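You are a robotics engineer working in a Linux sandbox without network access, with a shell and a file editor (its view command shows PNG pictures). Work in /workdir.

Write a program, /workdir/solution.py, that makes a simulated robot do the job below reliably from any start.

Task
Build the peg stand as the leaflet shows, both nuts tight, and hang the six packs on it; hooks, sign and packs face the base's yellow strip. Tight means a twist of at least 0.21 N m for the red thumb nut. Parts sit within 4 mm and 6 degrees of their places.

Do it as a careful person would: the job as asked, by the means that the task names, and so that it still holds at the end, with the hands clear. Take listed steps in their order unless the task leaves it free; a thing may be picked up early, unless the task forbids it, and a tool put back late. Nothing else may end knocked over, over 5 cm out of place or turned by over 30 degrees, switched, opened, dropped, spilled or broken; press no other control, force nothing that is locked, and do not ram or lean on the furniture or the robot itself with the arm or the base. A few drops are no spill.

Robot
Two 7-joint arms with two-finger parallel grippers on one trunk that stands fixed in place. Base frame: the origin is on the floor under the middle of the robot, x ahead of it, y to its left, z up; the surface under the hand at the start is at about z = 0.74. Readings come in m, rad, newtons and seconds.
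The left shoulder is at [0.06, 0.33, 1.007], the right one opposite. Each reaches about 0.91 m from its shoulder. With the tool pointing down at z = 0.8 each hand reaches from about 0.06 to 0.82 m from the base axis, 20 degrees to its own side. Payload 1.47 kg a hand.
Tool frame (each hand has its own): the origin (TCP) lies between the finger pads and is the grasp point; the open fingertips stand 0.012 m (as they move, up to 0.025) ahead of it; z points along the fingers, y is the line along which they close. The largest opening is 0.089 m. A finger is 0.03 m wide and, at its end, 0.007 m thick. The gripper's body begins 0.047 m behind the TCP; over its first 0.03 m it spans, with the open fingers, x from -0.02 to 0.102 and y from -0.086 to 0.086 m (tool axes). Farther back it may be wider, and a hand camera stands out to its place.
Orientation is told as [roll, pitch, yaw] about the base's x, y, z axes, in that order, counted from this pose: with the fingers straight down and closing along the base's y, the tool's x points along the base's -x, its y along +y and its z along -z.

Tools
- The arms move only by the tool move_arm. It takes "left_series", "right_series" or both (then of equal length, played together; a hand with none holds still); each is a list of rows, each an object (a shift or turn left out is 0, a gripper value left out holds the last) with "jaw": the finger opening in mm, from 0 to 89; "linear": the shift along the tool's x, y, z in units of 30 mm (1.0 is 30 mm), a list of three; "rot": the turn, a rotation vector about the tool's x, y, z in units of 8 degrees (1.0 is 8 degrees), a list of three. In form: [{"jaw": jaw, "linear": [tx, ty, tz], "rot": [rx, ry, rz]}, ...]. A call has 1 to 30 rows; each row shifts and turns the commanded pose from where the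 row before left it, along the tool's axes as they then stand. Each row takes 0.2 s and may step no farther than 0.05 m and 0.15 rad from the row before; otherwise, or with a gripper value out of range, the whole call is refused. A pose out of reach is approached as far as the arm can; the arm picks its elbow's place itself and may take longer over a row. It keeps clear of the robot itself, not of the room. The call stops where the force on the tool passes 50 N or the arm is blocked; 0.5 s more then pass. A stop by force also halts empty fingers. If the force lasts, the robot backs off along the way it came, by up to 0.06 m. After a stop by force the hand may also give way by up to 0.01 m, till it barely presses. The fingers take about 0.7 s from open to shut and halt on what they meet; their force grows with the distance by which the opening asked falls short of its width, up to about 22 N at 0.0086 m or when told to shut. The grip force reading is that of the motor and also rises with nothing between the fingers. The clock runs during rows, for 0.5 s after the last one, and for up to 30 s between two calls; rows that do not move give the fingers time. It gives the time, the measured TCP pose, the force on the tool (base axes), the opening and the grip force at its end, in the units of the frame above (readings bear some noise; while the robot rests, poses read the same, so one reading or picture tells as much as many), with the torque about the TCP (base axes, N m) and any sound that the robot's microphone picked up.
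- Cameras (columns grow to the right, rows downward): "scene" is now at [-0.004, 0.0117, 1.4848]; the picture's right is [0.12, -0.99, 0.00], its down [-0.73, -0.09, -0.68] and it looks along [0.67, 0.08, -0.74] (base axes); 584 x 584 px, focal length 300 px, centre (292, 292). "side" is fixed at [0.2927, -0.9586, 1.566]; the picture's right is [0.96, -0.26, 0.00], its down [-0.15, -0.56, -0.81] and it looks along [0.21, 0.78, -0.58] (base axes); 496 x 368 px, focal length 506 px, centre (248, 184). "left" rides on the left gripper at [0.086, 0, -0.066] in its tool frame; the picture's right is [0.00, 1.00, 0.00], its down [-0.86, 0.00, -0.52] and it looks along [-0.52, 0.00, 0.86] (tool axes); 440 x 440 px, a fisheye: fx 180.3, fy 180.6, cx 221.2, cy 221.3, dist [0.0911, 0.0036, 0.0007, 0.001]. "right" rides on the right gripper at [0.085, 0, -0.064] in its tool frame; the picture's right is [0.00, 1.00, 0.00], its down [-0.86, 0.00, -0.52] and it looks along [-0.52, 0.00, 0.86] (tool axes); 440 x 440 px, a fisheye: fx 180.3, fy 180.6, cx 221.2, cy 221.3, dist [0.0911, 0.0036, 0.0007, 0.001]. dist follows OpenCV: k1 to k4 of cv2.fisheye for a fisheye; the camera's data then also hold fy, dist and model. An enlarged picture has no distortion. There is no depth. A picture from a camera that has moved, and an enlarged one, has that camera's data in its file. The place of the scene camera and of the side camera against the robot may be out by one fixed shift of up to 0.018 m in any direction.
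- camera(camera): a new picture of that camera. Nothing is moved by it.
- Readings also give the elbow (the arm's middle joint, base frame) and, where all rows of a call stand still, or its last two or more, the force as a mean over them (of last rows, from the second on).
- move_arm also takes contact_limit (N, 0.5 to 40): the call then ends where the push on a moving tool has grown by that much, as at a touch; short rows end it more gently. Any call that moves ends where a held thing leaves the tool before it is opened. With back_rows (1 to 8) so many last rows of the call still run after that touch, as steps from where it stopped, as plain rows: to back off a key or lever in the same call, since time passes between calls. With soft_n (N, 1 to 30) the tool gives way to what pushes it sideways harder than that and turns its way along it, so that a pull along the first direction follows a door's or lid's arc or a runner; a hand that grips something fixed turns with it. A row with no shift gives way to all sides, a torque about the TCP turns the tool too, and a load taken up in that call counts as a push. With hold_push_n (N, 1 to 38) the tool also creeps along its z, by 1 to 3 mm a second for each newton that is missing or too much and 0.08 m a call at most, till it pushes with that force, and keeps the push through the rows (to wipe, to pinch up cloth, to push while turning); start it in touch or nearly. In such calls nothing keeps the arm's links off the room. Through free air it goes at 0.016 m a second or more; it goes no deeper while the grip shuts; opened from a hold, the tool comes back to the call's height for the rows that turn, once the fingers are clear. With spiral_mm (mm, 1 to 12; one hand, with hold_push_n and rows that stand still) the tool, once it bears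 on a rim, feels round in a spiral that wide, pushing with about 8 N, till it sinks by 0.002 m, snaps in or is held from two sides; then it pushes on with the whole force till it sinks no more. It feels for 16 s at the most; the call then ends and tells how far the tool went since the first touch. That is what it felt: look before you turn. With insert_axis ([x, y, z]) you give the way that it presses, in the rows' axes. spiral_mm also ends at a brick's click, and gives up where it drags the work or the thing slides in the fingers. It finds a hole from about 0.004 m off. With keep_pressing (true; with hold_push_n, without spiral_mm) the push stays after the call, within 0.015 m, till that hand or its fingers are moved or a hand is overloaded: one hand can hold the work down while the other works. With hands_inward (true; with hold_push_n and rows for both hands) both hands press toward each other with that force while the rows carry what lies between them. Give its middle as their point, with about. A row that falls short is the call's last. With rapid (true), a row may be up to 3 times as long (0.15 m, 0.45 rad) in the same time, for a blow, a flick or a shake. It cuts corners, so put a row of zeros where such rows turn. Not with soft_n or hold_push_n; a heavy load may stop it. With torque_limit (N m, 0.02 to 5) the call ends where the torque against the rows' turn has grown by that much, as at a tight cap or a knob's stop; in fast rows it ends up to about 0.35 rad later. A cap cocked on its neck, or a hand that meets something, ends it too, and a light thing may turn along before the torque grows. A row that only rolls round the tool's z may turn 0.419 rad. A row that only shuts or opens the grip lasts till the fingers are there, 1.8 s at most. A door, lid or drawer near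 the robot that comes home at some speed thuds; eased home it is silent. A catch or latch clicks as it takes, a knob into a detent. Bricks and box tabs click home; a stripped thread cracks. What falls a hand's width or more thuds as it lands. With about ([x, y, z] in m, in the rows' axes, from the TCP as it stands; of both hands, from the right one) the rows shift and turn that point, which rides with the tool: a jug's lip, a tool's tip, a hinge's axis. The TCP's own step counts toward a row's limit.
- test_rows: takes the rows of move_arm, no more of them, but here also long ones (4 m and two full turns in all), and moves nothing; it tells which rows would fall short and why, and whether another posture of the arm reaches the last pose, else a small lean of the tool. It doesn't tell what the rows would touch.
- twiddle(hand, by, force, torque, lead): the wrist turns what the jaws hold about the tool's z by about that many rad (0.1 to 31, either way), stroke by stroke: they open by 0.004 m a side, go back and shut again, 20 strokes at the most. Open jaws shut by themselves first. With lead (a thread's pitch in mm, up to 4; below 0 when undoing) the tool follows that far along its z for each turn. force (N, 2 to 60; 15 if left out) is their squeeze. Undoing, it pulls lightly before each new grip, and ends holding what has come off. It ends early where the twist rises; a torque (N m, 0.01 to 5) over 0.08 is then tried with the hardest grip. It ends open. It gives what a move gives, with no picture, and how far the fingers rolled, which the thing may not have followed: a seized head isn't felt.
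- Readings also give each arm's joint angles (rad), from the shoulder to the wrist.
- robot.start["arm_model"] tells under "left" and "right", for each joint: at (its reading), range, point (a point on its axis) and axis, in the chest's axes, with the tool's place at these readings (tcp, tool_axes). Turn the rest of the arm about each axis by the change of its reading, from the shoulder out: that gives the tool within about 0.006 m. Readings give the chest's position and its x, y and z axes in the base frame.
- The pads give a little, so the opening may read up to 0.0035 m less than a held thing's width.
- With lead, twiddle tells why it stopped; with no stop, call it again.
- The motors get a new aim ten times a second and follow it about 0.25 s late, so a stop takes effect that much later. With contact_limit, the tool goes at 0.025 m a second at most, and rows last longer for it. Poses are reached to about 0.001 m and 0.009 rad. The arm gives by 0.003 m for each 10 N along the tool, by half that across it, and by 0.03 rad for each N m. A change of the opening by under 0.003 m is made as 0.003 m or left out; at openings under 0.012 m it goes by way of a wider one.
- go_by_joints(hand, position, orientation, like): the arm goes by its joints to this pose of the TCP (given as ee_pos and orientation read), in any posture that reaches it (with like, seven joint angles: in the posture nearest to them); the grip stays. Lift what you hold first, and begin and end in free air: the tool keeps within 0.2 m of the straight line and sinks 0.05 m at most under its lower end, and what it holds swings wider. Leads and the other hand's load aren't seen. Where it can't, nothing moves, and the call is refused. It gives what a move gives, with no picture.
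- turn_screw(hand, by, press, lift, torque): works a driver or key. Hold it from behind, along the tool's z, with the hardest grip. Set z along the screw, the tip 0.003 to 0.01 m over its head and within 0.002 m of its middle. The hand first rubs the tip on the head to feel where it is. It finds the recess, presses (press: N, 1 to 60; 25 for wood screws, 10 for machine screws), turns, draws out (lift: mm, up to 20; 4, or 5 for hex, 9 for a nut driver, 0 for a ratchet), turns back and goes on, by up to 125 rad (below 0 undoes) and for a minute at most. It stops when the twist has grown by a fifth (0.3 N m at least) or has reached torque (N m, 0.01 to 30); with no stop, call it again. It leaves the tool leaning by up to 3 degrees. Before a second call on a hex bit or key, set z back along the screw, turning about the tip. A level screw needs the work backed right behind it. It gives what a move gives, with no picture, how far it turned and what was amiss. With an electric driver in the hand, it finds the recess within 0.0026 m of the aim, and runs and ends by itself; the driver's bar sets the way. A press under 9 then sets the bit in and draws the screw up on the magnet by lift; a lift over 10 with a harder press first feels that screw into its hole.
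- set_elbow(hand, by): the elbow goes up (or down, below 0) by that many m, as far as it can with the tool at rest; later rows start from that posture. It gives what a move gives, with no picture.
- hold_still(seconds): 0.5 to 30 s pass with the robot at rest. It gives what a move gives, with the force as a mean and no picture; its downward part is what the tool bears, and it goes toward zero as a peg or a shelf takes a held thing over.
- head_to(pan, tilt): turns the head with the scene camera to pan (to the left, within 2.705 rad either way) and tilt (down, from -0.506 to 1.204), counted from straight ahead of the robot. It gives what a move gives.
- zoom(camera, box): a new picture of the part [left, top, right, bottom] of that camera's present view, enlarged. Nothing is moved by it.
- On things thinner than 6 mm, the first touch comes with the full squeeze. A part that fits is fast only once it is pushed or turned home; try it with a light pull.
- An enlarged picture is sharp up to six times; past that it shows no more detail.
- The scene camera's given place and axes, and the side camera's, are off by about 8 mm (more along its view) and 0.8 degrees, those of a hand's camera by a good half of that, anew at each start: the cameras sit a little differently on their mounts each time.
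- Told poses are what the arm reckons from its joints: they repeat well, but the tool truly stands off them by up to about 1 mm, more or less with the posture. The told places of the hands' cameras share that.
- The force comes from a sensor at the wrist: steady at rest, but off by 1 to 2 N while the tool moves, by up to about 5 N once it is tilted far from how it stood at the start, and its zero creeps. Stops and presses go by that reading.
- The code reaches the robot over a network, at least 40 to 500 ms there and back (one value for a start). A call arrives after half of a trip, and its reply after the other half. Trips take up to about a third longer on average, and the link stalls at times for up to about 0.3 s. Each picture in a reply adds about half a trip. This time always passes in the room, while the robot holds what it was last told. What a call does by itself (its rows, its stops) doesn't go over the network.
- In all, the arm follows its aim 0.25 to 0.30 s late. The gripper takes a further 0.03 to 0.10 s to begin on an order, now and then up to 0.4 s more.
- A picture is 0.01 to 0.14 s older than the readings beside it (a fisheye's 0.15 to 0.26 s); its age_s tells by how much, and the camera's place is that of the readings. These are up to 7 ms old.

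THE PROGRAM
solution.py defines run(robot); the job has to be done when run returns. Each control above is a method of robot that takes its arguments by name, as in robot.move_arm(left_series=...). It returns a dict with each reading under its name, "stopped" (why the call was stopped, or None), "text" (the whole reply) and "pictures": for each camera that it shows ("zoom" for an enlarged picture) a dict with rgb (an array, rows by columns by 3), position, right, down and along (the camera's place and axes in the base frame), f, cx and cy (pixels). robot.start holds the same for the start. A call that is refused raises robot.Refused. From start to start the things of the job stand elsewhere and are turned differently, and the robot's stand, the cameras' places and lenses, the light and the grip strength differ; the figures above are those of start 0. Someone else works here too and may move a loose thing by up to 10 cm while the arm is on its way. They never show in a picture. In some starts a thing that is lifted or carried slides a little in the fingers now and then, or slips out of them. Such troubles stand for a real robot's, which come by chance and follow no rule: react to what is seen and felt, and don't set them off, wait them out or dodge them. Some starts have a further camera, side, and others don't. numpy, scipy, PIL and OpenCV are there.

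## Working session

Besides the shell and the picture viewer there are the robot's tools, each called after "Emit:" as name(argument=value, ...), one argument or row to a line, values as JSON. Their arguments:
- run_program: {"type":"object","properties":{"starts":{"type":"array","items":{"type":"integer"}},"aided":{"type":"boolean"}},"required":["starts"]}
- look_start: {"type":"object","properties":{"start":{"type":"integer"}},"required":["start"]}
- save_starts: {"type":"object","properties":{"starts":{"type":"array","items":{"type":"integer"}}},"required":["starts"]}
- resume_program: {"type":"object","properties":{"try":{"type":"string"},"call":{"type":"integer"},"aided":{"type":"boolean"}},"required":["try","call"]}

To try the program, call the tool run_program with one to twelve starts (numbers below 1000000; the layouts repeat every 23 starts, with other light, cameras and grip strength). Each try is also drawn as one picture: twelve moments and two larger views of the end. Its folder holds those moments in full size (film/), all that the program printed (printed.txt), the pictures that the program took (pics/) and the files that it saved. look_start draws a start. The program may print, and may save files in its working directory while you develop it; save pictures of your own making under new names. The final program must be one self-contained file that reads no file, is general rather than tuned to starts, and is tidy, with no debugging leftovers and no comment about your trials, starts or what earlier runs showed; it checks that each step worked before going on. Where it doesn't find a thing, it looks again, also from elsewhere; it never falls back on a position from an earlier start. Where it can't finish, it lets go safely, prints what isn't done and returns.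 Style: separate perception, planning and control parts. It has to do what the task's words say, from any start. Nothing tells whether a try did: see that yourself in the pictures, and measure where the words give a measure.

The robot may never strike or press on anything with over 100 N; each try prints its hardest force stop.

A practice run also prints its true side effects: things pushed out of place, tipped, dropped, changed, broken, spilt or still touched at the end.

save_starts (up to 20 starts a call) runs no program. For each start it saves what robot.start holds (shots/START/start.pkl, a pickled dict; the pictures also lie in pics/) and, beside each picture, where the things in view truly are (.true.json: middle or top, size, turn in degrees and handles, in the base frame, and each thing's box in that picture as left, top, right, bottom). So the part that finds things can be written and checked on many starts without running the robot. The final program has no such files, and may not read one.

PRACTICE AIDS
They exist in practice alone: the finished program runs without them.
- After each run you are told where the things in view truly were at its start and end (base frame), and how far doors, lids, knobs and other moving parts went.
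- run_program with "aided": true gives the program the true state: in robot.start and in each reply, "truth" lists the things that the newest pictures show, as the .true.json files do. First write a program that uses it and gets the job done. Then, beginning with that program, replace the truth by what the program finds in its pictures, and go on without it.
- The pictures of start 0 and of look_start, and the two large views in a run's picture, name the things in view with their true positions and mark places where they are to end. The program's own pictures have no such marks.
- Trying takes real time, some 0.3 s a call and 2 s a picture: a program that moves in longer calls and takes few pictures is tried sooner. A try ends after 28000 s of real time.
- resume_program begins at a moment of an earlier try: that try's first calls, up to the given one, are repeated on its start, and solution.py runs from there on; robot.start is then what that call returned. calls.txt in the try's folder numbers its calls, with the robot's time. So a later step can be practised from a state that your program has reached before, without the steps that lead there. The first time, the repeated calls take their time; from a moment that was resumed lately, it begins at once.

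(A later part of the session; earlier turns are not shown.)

```bash
cd /workdir && ls && ls dev src && wc -l src/*.py
```

```text
build.sh
dev
mk.sh
mont.py
pics
runs
shots
solution.py
src
start0
dev:
col.py
dimfit.py
e1.py
e10.py
e11.py
e2.py
e3.py
e4.py
e5.py
e6.py
e7.py
e8.py
e9.py
ed.py
env.py
errs.py
fake.py
lg.sh
m1.py
m2.py
m3.py
m4.py
m5.py
m6.py
maps.py
mv.py
p1.py
pall.sh
replay.py
spy.py
stats.py
t1.py
t2.py
t3.py
t4.py
t5.py
viz.py
worlds
x_post.py
x_prep.py
xlib.py
ylib.py

src:
a_geometry.py
b_parts.py
c_vision.py
d_world.py
e_observer.py
f_planning.py
g_control.py
h_job.py
   275 src/a_geometry.py
   253 src/b_parts.py
   358 src/c_vision.py
   187 src/d_world.py
   159 src/e_observer.py
   437 src/f_planning.py
   152 src/g_control.py
   276 src/h_job.py
  2097 total
```

```bash
cd /workdir && cat src/a_geometry.py src/b_parts.py
```

```text
"""Builds the peg stand from its leaflet and hangs the six packs on it.

Layout: geometry and part models, perception, planning, control, and the job itself.
Part frames: x to the right as seen from the front, y to the back, z up.
"""
import collections
import contextlib
import functools
import itertools
import math

import cv2
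import numpy as np
from scipy.spatial.transform import Rotation

# ---------------------------------------------------------------------------
# Geometry
# ---------------------------------------------------------------------------

MM = 0.001
DEG = math.pi / 180
EX, EY, EZ = np.eye(3)
FINGERS_DOWN = np.diag([-1.0, 1.0, -1.0])


def unit(v):
    return np.asarray(v, float) / np.linalg.norm(v)


def turn(rotvec):
    return Rotation.from_rotvec(rotvec).as_matrix()


def rotvec(matrix):
    return Rotation.from_matrix(matrix[:3, :3]).as_rotvec()


def frame(position=(0, 0, 0), axes=None):
    pose = np.eye(4)
    pose[:3, 3] = position
    if axes is not None:
        pose[:3, :3] = axes
    return pose


def flat(x, y, z, yaw=0.0):
    return frame((x, y, z), turn(yaw * EZ))


def mm(x=0.0, y=0.0, z=0.0):
    return frame((x * MM, y * MM, z * MM))


def spin(axis, angle):
    return frame(axes=turn(np.asarray(axis, float) * angle))


def inverse(pose):
    return frame(-pose[:3, :3].T @ pose[:3, 3], pose[:3, :3].T)


def apply(pose, points):
    return np.asarray(points, float) @ pose[:3, :3].T + pose[:3, 3]


def moved(poses, offset):
    """The poses shifted by an offset in base axes."""
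    poses = np.array(poses)
    poses[..., :3, 3] += offset
    return poses


def raised(pose, height):
    return moved(pose, height * EZ)


def nudged(pose, twist):
    """The pose shifted and turned by a twist in its own axes."""
    return pose @ frame(twist[:3], turn(twist[3:]))


def twist_between(a, b):
    step = inverse(a) @ b
    return np.r_[step[:3, 3], rotvec(step)]


def gap(a, b):
    """Distance and angle between two poses."""
    twist = twist_between(a, b)
    return np.linalg.norm(twist[:3]), np.linalg.norm(twist[3:])


def blend(a, b, share):
    return frame(a[:3, 3] + share * (b[:3, 3] - a[:3, 3]),
                 a[:3, :3] @ turn(share * twist_between(a, b)[3:]))


def yaw_of(pose):
    return math.atan2(pose[1, 0], pose[0, 0])


def lean_of(pose):
    return math.acos(np.clip(pose[2, 2], -1, 1))


def wrap(angle):
    return (angle + math.pi) % (2 * math.pi) - math.pi


def tool_axes(yaw=0.0, pitch=0.0, roll=0.0):
    """Fingers down at this yaw; a positive pitch points them away from the hand camera's side."""
    return turn(yaw * EZ) @ turn(-pitch * EY) @ turn(roll * EX) @ FINGERS_DOWN


def separation(poses, boxes, bodies, far=0.03):
    """For each pose, how far the boxes that it carries stay from the bodies (at most `far`)."""
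    poses = np.reshape(poses, (-1, 4, 4))
    least = np.full(len(poses), far)
    if not bodies:
        return least
    axes_b = np.concatenate([np.broadcast_to(b.pose[:3, :3], (len(b.shape.solids), 3, 3)) for b in bodies])
    centre_b = np.concatenate([apply(b.pose, b.shape.solids.mean(1)) for b in bodies])
    half_b = np.concatenate([np.ptp(b.shape.solids, axis=1) / 2 for b in bodies])
    extent_b = np.einsum('mij,mj->mi', np.abs(axes_b), half_b)
    half_a = np.ptp(boxes, axis=1) / 2
    for first in range(0, len(poses), 500):
        axes_a = poses[first:first + 500, :3, :3]
        centre_a = np.einsum('pij,kj->pki', axes_a, boxes.mean(1)) + poses[first:first + 500, None, :3, 3]
        extent_a = np.einsum('pij,kj->pki', np.abs(axes_a), half_a) + far
        near = np.flatnonzero(np.all((centre_b - extent_b < (centre_a + extent_a).max((0, 1)))
                                     & (centre_b + extent_b > (centre_a - extent_a).min((0, 1))), 1))
        p, k, m = np.nonzero(np.all(np.abs(centre_a[:, :, None] - centre_b[near])
                                    < extent_a[:, :, None] + extent_b[near], -1))
        m = near[m]
        between = np.einsum('nij,ni->nj', axes_a[p], centre_b[m] - centre_a[p, k])
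        sides_b = np.einsum('nij,nik->nkj', axes_a[p], axes_b[m])
        crossed = np.cross(np.eye(3)[:, None], sides_b[:, None]).reshape(-1, 9, 3)
        lines = np.concatenate([np.broadcast_to(np.eye(3), sides_b.shape), sides_b, crossed], 1)
        length = np.linalg.norm(lines, axis=2)
        apart = (np.abs(lines @ between[..., None]) - np.abs(lines) @ half_a[k, :, None]
                 - np.abs(lines @ sides_b.swapaxes(1, 2)) @ half_b[m, :, None])[..., 0]
        np.minimum.at(least, first + p, np.where(length > 0.01, apart / (length + 1e-9), -1.0).max(1))
    return least


Mark = collections.namedtuple('Mark', 'colour point weight face other_face')


class Shape:
    """A thing's solid boxes, points on its edges and coloured marks. Given in mm, kept in m."""

    def __init__(self, kind, colour=None, folds=1, pitch=2.0):
        self.kind, self.colour, self.folds, self.pitch = kind, colour, folds, pitch
        self.points = np.zeros((0, 3))
        self.tangents = np.zeros((0, 3))
        self.radii = np.zeros(0)
        self.solids = np.zeros((0, 2, 3))
        self.marks = []
        self.rests, self.leans, self.rockings, self.grips = [np.eye(4)], [], [], []

    def middle(self):
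        return (self.solids[:, 0].min(0) + self.solids[:, 1].max(0)) / 2

    def radius(self):
        return np.linalg.norm(self.solids[:, 1].max(0) - self.middle)

    def corners(self):
        picks = np.array(list(itertools.product((0, 1), repeat=3)))
        return self.solids[:, picks, range(3)].reshape(-1, 3)

    def _add(self, points, tangents, radii=0.0):
        self.points = np.vstack([self.points, points * MM])
        self.tangents = np.vstack([self.tangents, np.broadcast_to(tangents, points.shape)])
        self.radii = np.r_[self.radii, np.broadcast_to(radii, len(points)) * MM]

    def line(self, a, b, radius=0.0):
        a, b = np.array(a, float), np.array(b, float)
        length = np.linalg.norm(b - a)
        if length > 4.3:
            count = int(np.clip(length / self.pitch + 0.3, 2, 40))
            along = np.linspace(1.2 / length, 1 - 1.2 / length, count)
            self._add(a + along[:, None] * (b - a), unit(b - a), radius)

    def rectangle(self, xs, ys, z):
        corners = [(xs[i], ys[j], z) for i, j in ((0, 0), (1, 0), (1, 1), (0, 1), (0, 0))]
        for a, b in zip(corners, corners[1:]):
            self.line(a, b)

    def rod(self, a, b, radius):
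        for side in (-radius, radius):
            self.line(a, b, side)

    def circle(self, centre, axis, radius, count=24):
        u = unit(np.cross(axis, EX if abs(axis[0]) < 0.9 else EY))
        v = np.cross(unit(axis), u)
        angle = np.arange(count)[:, None] * 2 * math.pi / count
        self._add(centre + radius * (np.cos(angle) * u + np.sin(angle) * v),
                  np.cos(angle) * v - np.sin(angle) * u)

    def solid(self, xs, ys, zs):
        self.solids = np.vstack([self.solids, [np.sort([xs, ys, zs]).T * MM]])

    def box(self, xs, ys, zs, foot=True):
        self.solid(xs, ys, zs)
        for z in zs if foot else zs[1:]:
            self.rectangle(xs, ys, z)
        for x, y in itertools.product(xs, ys):
            self.line((x, y, zs[0]), (x, y, zs[1]))

    def mark(self, colour, points, weight=1.0, face=(0, 0, 0), other_face=(0, 0, 0)):
        """Points that show a colour (or, with a negative weight, do not).

        With faces given they count only where just one of the two is turned to the camera.
        """
        points = np.reshape(list(points), (-1, 3))
        self.marks += [Mark(colour, p * MM, weight / len(points), face, other_face) for p in points]

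    def paint(self, colour, xs, ys, zs, weight=1.0, halo=4.0):
        """Marks a box as coloured, and the space just beyond its silhouette as not."""
        spans = np.array([xs, ys, zs], float)
        inner = [np.linspace(a + 2, b - 2, int(np.clip((b - a) / 20 + 1.5, 2, 6))) if b - a > 6
                 else [(a + b) / 2] for a, b in spans]
        self.mark(colour, itertools.product(*inner), weight)
        for i, j in itertools.combinations(range(3), 2) if halo else ():
            for a, b in itertools.product((-1, 1), repeat=2):
                places = list(inner)
                places[i], places[j] = [spans[i, max(a, 0)] + a * halo], [spans[j, max(b, 0)] + b * halo]
                self.mark(colour, itertools.product(*places), -weight * len(inner[3 - i - j]) / 20,
                          a * np.eye(3)[i], b * np.eye(3)[j])

    def lying(self, *turns):
        """Its poses when it lies turned like this on a level surface, over the origin."""
        return [moved(pose, -np.r_[apply(pose, self.middle)[:2], apply(pose, self.corners())[:, 2].min()])
                for pose in turns]

    def include(self, other, offset):
        """Adds another shape at an offset (m)."""
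        self.points = np.vstack([self.points, other.points + offset])
        self.tangents = np.vstack([self.tangents, other.tangents])
        self.radii = np.r_[self.radii, other.radii]
        self.solids = np.vstack([self.solids, other.solids + offset])
        self.marks += [mark._replace(point=mark.point + offset) for mark in other.marks]

    def twins(self, pose):
        """The poses in which it looks the same as in this one."""
        if self.folds > 4 and lean_of(pose) > 8 * DEG:
            pose = pose @ spin(EZ, math.atan2(pose[2, 1], pose[2, 0]))
        return np.array([pose @ spin(EZ, 2 * math.pi * k / self.folds) for k in range(self.folds)])


class Body:
    """A shape at a pose in the base frame; `slot` is its place in the stand once it is mounted."""

    def __init__(self, shape, pose=None):
        self.shape, self.kind, self.pose, self.slot = shape, shape.kind, pose, None

    def at(self, pose):
        return Body(self.shape, pose)

    @property
    def position(self):
        return self.pose[:3, 3]

    @property
    def middle(self):
        return apply(self.pose, self.shape.middle)

    @property
    def corners(self):
        return apply(self.pose, self.shape.corners())

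    def clearance(self, bodies, far=0.03):
        return separation(self.pose, self.shape.solids, bodies, far)[0]


# ---------------------------------------------------------------------------
# Models of the parts, the fixtures and the hand (mm)
# ---------------------------------------------------------------------------

TABLE_Z = 0.74
UP = np.eye(4)
COLOURS = ('green', 'pink', 'blue')
STUD_X, HOOK_X, PACK_Y = (-130, 130), (-80, 0, 80), (-27, -51.7)
FRAME_Y, SOCKET_FLOOR, POST_TOP, BAR_TOP, RAIL_TOP, STUD_TIP = 40, 10, 155, 171, 179, 191
PACK_HOLE, ROD_Z = 94, -14
TRAY_PLACES = list(itertools.product((-45, 45), (-65, 0, 65)))


def fingertip(opening):
    """How far the fingertips stand ahead of the TCP (mm) at an opening (mm)."""
    return math.sqrt(52 ** 2 - (opening / 2 - 10) ** 2) - 26.8


@functools.lru_cache(None)
def hand_shape(opening, pad=0.0, whole=True):
    """The gripper in its tool frame, grown by `pad` except round the fingers; fingers alone unless `whole`."""
    shape, inner, tip = Shape('hand'), opening / 2, fingertip(opening)
    for side in (-1, 1):
        shape.solid((-15, 15), (side * inner, side * (inner + 7)), (tip - 10, tip))
        shape.solid((-15, 15), (side * inner, side * (inner + 14)), (tip - 40, tip - 10))
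        shape.solid((-15, 15), (side * (inner + 3), side * (inner + 18)), (tip - 55, tip - 40))
        shape.solid((-8, 8), (side * (inner + 10), side * (inner + 32 + pad)), (-47, tip - 45))
        shape.solid((-8, 8), (side * 20, side * (min(inner + 50, 88) + pad)), (-80, tip - 58))
    body = (((-24, 24), 52, (-80, -47)), ((-38, 38), 52, (-150, -80)), ((-58, -30), 20, (-140, -85)),
            ((-46, 46), 46, (-290, -150)), ((38, 80), 8, (-130, -85)), ((75, 110), 14, (-98, -62)))
    for xs, y, zs in body if whole else body[:1]:
        shape.solid((xs[0] - pad, xs[1] + pad), (-y - pad, y + pad), (zs[0] - pad, zs[1] + pad))
    return shape


def block(kind, xs, ys, zs):
    shape = Shape(kind)
    shape.solid(xs, ys, zs)
    return shape


Grip = collections.namedtuple('Grip', 'pose width opening squeeze cost')


def add_grips(shape, point, across, width, gap, pitches, overlaps, offsets=(0,), squeeze=0.0, cost=0.0):
    """Grips that close along `across` on a point, the fingers pitched about that line (mm, degrees).

    The fingertips pass the point by an overlap, and the pads' middles lie beside it by an offset.
    """
    for side, pitch, overlap, offset in itertools.product((1, -1), pitches, overlaps, offsets):
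        z = turn(across * pitch * DEG) @ -EZ
        x = np.cross(across, z)
        position = point - z * (fingertip(width) - overlap) + x * offset
        pose = frame(position * MM, np.column_stack([side * x, side * across, z]))
        if separation(pose, hand_shape(width + 1).solids, [Body(shape, UP)])[0] > -0.2 * MM:
            weakness = abs(offset) / 20 + (max(overlaps) - overlap) / 12
            shape.grips.append(Grip(pose, width, width + 2 * gap, squeeze, cost + weakness))


def base_shape():
    shape = Shape('base', 'black')
    shape.box((-150, 150), (-70, 70), (0, SOCKET_FLOOR), foot=False)
    shape.rectangle((-130, 130), (-64, -46), 10.5)
    for x in STUD_X:
        shape.box((x - 12.1, x + 12.1), (FRAME_Y - 12.1, FRAME_Y + 12.1), (SOCKET_FLOOR, 44), foot=False)
        shape.rectangle((x - 8.35, x + 8.35), (FRAME_Y - 8.35, FRAME_Y + 8.35), 44)
    shape.paint('black', (-150, 150), (-70, 70), (5, 10))
    shape.mark('yellow', itertools.product((-124, -105, -90, 90, 105, 124), (-55,), (10,)), 1.2)
    for x, across in itertools.product(STUD_X, (EX, EY)):
        add_grips(shape, (x, FRAME_Y, 32), across, 24.2, 9, range(-45, 46, 15), (12,))
    return shape


def post_shape():
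    shape = Shape('post', 'white', folds=4)
    shape.box((-8, 8), (-8, 8), (0, 145))
    shape.rod((0, 0, 145), (0, 0, 180), 2.9)
    shape.solid((-2.2, 2.2), (-2.2, 2.2), (145, 181))
    shape.paint('white', (-8, 8), (-8, 8), (0, 145))
    shape.rests = shape.lying(UP, spin(EY, 90 * DEG))
    add_grips(shape, (0, 0, 128), EY, 16.1, 11, range(0, 51, 10), (12,))
    add_grips(shape, (0, 0, 110), EY, 16.1, 11, (60, 70), (1, -1), (0,), cost=0.5)
    return shape


def bar_shape():
    shape = Shape('bar', 'white', folds=2)
    shape.box((-145, 145), (-10, 10), (0, 16))
    for x in STUD_X:
        shape.circle((x, 0, 16), EZ, 3.75)
    for x, side in itertools.product(HOOK_X, (-1, 1)):
        shape.box((x + side * 10.7, x + side * 14.3), (-12.4, 12.4), (0, 15.9))
    shape.paint('white', (-145, 145), (-10, 10), (0, 16), halo=5)
    shape.mark('white', [(x, 0, 16) for x in STUD_X], -0.3)
    shape.rests = shape.lying(UP, spin(EX, 90 * DEG))
    for pitch, overlap in ((0, 6.3), (10, 3.8), (20, 1.4)):
        add_grips(shape, (0, 0, 8), EY, 24.7, 8, {pitch, -pitch}, (overlap,), cost=pitch / 25)
    return shape


def sign_shape():
    shape = Shape('sign', 'yellow')
    shape.box((-145, 145), (-10, 10), (4, 8))
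    shape.box((-85, 85), (-1.5, 1.5), (8, 53), foot=False)
    for side in (-1, 1):
        shape.circle((side * 130, 0, 8), EZ, 3.85)
        shape.box((side * 115, side * 145), (-10, 10), (0, 4))
    shape.paint('yellow', (-145, 145), (-10, 10), (3, 8))
    shape.paint('yellow', (-85, 85), (-1.5, 1.5), (44, 53), 0.6)
    tag = list(itertools.product((44, 58, 72), (0,), (20, 29, 38)))
    shape.mark('red', [(x, 0, 40) for x in (44, 58, 72)], 0.3, face=-EY)
    shape.mark('yellow', tag, -0.5, face=-EY)
    shape.mark('yellow', [(-x, y, z) for x, y, z in tag], 0.6, face=EY)
    shape.rests = shape.lying(UP, spin(EX, 100.7 * DEG), spin(EX, -100.7 * DEG))
    shape.rockings = [mm(z=36.5) @ spin(EX, angle * DEG) @ mm(z=-34) for angle in (-18, -10, 10, 18)]
    add_grips(shape, (0, 0, 28), EY, 2.9, 14, range(-30, 31, 10), (12,))
    return shape


def hook_shape():
    shape = Shape('hook', 'steel', pitch=1.5)
    shape.box((-10, 10), (-13.2, 13.2), (0, 2), foot=False)
    shape.box((-10, 10), (-13.2, -10.6), (-17, 0))
    shape.box((-10, 10), (10.6, 13.2), (-12, 0))
    shape.rod((0, -13.2, ROD_Z), (0, -63, ROD_Z), 2)
    shape.rod((0, -63, ROD_Z), (0, -73, -9), 2)
    shape.solid((-1.6, 1.6), (-65, -13.2), (ROD_Z - 1.6, ROD_Z + 1.6))
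    shape.solid((-1.6, 1.6), (-74.5, -68), (-12, -8))
    shape.rests = shape.lying(spin(EX, -12 * DEG), spin(EY, 90 * DEG), spin(EY, -90 * DEG), spin(EY, 180 * DEG))
    add_grips(shape, (0, 0, -3), EY, 26.4, 8, range(-40, 41, 10), (5,))
    return shape


def nut_shape():
    shape = Shape('nut', 'red', folds=16)
    for z, radius in ((5, 13.85), (16, 13.85), (0, 7), (16, 3.2), (0, 3.2)):
        shape.circle((0, 0, z), EZ, radius, int(10 + 2.2 * radius))
    for a, b in ((9.5, 9.5), (13, 3), (3, 13)):
        shape.solid((-a, a), (-b, b), (5, 16))
    shape.solid((-4.8, 4.8), (-4.8, 4.8), (0, 5))
    for way in (turn(k * 45 * DEG * EZ) @ EX for k in range(8)):
        shape.mark('red', [11 * way + 7 * EZ, 11 * way + 14 * EZ])
        shape.mark('red', [6 * way + 16 * EZ], face=EZ)
        shape.mark('red', [5 * way], -1, face=-EZ)
        shape.mark('red', [16.5 * way + 18 * EZ], -1, way, EZ)
        shape.mark('red', [16.5 * way + 3 * EZ], -1, way, -EZ)
    shape.rests = shape.lying(UP, spin(EY, 90 * DEG), spin(EY, 180 * DEG))
    shape.leans = shape.lying(*(spin(EY, lean * DEG) for lean in (22, 40, 58, 122, 140, 158)))
    add_grips(shape, (0, 0, 10.5), EY, 28.1, 7, (0,), (7.5,))
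    add_grips(shape, (0, 0, 10.5), EY, 28.1, 6, range(0, 106, 15), (7, 4), (0, -5, 5, -10, 10), cost=0.2)
    add_grips(shape, (0, 0, 7.5), EY, 28.1, 6, (120, 135, 150, 180), (4,), (0, -5, 5, -10, 10), cost=0.5)
    return shape


def pack_shape(colour):
    shape = Shape('pack', colour, pitch=3)
    shape.box((-28, 28), (-11, 11), (0, 77))
    shape.box((-28, 28), (-1.5, 1.5), (77, 108), foot=False)
    shape.paint(colour, (-28, 28), (-1.5, 1.5), (72, 108))
    shape.mark(colour, itertools.product((-20, 0, 20), (-7, 7), (77,)), 0.4)
    for side in (-1, 1):
        shape.mark(colour, itertools.product((side * 28,), (-5, 5), (35, 50, 68)), 0.4, face=side * EX)
    shape.mark('tinted', itertools.product((-23, -15, 15, 23), (-11,), (42, 54, 71)), 0.5, face=-EY)
    shape.mark('tinted', itertools.product((-23, -15, 15, 23), (11,), (42, 54, 71)), -1.2, face=EY)
    shape.rests = shape.lying(UP, *(spin(axis, side * 90 * DEG) for axis in (EX, EY) for side in (-1, 1)))
    add_grips(shape, (0, 0.5, 75), EX, 55.1, 6, (-25, -15, 0, 8, 15, 25, 35), (9,), (0, -4, 4, -8, 8), squeeze=52.6)
    return shape


def board_shape():
    shape = Shape('board', 'wood', pitch=4)
    shape.box((-95, 95), (-150, 110), (0, 12), foot=False)
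    shape.box((-90, 90), (-10, 10), (12, 43), foot=False)
    for x in (-45, 45):
        shape.box((x - 14.5, x + 14.5), (65.5, 94.5), (12, 34), foot=False)
    shape.paint('wood', (-95, 95), (-150, 110), (0, 12))
    return shape


def tray_shape():
    shape = Shape('tray', 'wood', folds=2, pitch=4)
    shape.solid((-93, 93), (-98, 98), (0, 4))
    for side in (-1, 1):
        shape.box((side * 88, side * 93), (-98, 98), (0, 25), foot=False)
        shape.box((-93, 93), (side * 93, side * 98), (0, 25), foot=False)
        for along in np.linspace(-85, 85, 6):
            for x, y, face in ((side * 91, along, side * EX), (along, side * 96, side * EY)):
                shape.mark('wood', [(x, y, 19)], 1 / 24)
                shape.mark('wood', [(x, y, 29) + 6 * face], -1 / 24, face, EZ)
                shape.mark('wood', [(x, y, -4) + 6 * face], -1 / 24, face, -EZ)
    shape.mark('goods', [(x + side * 16, y, 90) for x, y in TRAY_PLACES for side in (-1, 1)], 0.6)
    return shape


def leaflet_shape():
    shape = Shape('leaflet', 'white', pitch=8)
    shape.box((-211, 211), (0, 4), (0, 300))
    shape.mark('white', itertools.product((-200, -160, -35, 10, 195), (0,), (12, 45, 80)))
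    shape.mark('white', itertools.product((-222, 222), (0,), (15, 45)), -0.5)
    shape.mark('white', itertools.product((-180, -60, 60, 180), (0,), (-12,)), -0.5)
    shape.mark('black', itertools.product((38, 165), (0,), (35, 50)), 0.6)
    shape.mark('yellow', itertools.product((60, 140), (0,), (19, 66)), 0.3)
    shape.rests = [spin(EX, -30 * DEG)]
    return shape


SHAPES = {shape.kind: shape for shape in (
    base_shape(), post_shape(), bar_shape(), sign_shape(), hook_shape(), nut_shape(),
    board_shape(), tray_shape(), leaflet_shape())}
PACKS = {colour: pack_shape(colour) for colour in COLOURS}
TABLE = Body(block('table', (-500, 2000), (-2000, 2000), (-200, 0)), flat(0, 0, TABLE_Z))


class Slot:
    """A part's place in the stand.

    `pose` is given in the base's frame, and `host` is the slot that it is measured from. `entry` is the
    way in, `mouth` the height (mm) at which the part could first touch, and `foci` are the points (mm)
    to look at, all in the slot's frame.
    """

    def __init__(self, name, shape, place, host=None, mouth=0.0, foci=((0, 0, 0),), entry=None):
        self.name, self.shape, self.pose, self.host = name, shape, mm(*place), host
        self.mouth, self.foci = mouth * MM, np.array(foci) * MM
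        self.entry = [mm(z=mouth + 10)] if entry is None else entry


def leaflet_steps():
    """The slots in the leaflet's order."""
    sides = ('left', 'right')
    base = Slot('base', SHAPES['base'], (0, 0, 0))
    posts = [Slot(f'{side} post', SHAPES['post'], (x, FRAME_Y, SOCKET_FLOOR), base, 34, [(0, 0, 35)])
             for side, x in zip(sides, STUD_X)]
    bar = Slot('cross bar', SHAPES['bar'], (0, FRAME_Y, POST_TOP), base, STUD_TIP - POST_TOP,
               [(x, 0, 40) for x in STUD_X])
    hooks = [Slot(f'hook for the {colour} packs', SHAPES['hook'], (x, FRAME_Y, BAR_TOP), bar, 17, [(0, -10, 5)])
             for colour, x in zip(COLOURS, HOOK_X)]
    sign = Slot('sign', SHAPES['sign'], (0, FRAME_Y, BAR_TOP), base, STUD_TIP - BAR_TOP,
                [(x, 0, 22) for x in STUD_X])
    nuts = [Slot(f'{side} nut', SHAPES['nut'], (x, FRAME_Y, RAIL_TOP), base, STUD_TIP - RAIL_TOP, [(0, 0, 15)])
            for side, x in zip(sides, STUD_X)]
    packs = []
    for (row, y), (colour, x, hook) in itertools.product(zip(('rear', 'front'), PACK_Y), zip(COLOURS, HOOK_X, hooks)):
        hole_z = ROD_Z - 3.5
        way = ((-95, -30), (-86, -9), (-73, -9), (-63, ROD_Z), (y, ROD_Z))
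        packs.append(Slot(f'{row} {colour} pack', PACKS[colour], (x, FRAME_Y + y, BAR_TOP + hole_z - PACK_HOLE), hook,
                          foci=[(0, -55 - y, PACK_HOLE)], entry=[mm(0, a - y, b - hole_z) for a, b in way]))
    return [base, *posts, bar, *hooks, sign, *nuts, *packs]


STEPS = leaflet_steps()
```

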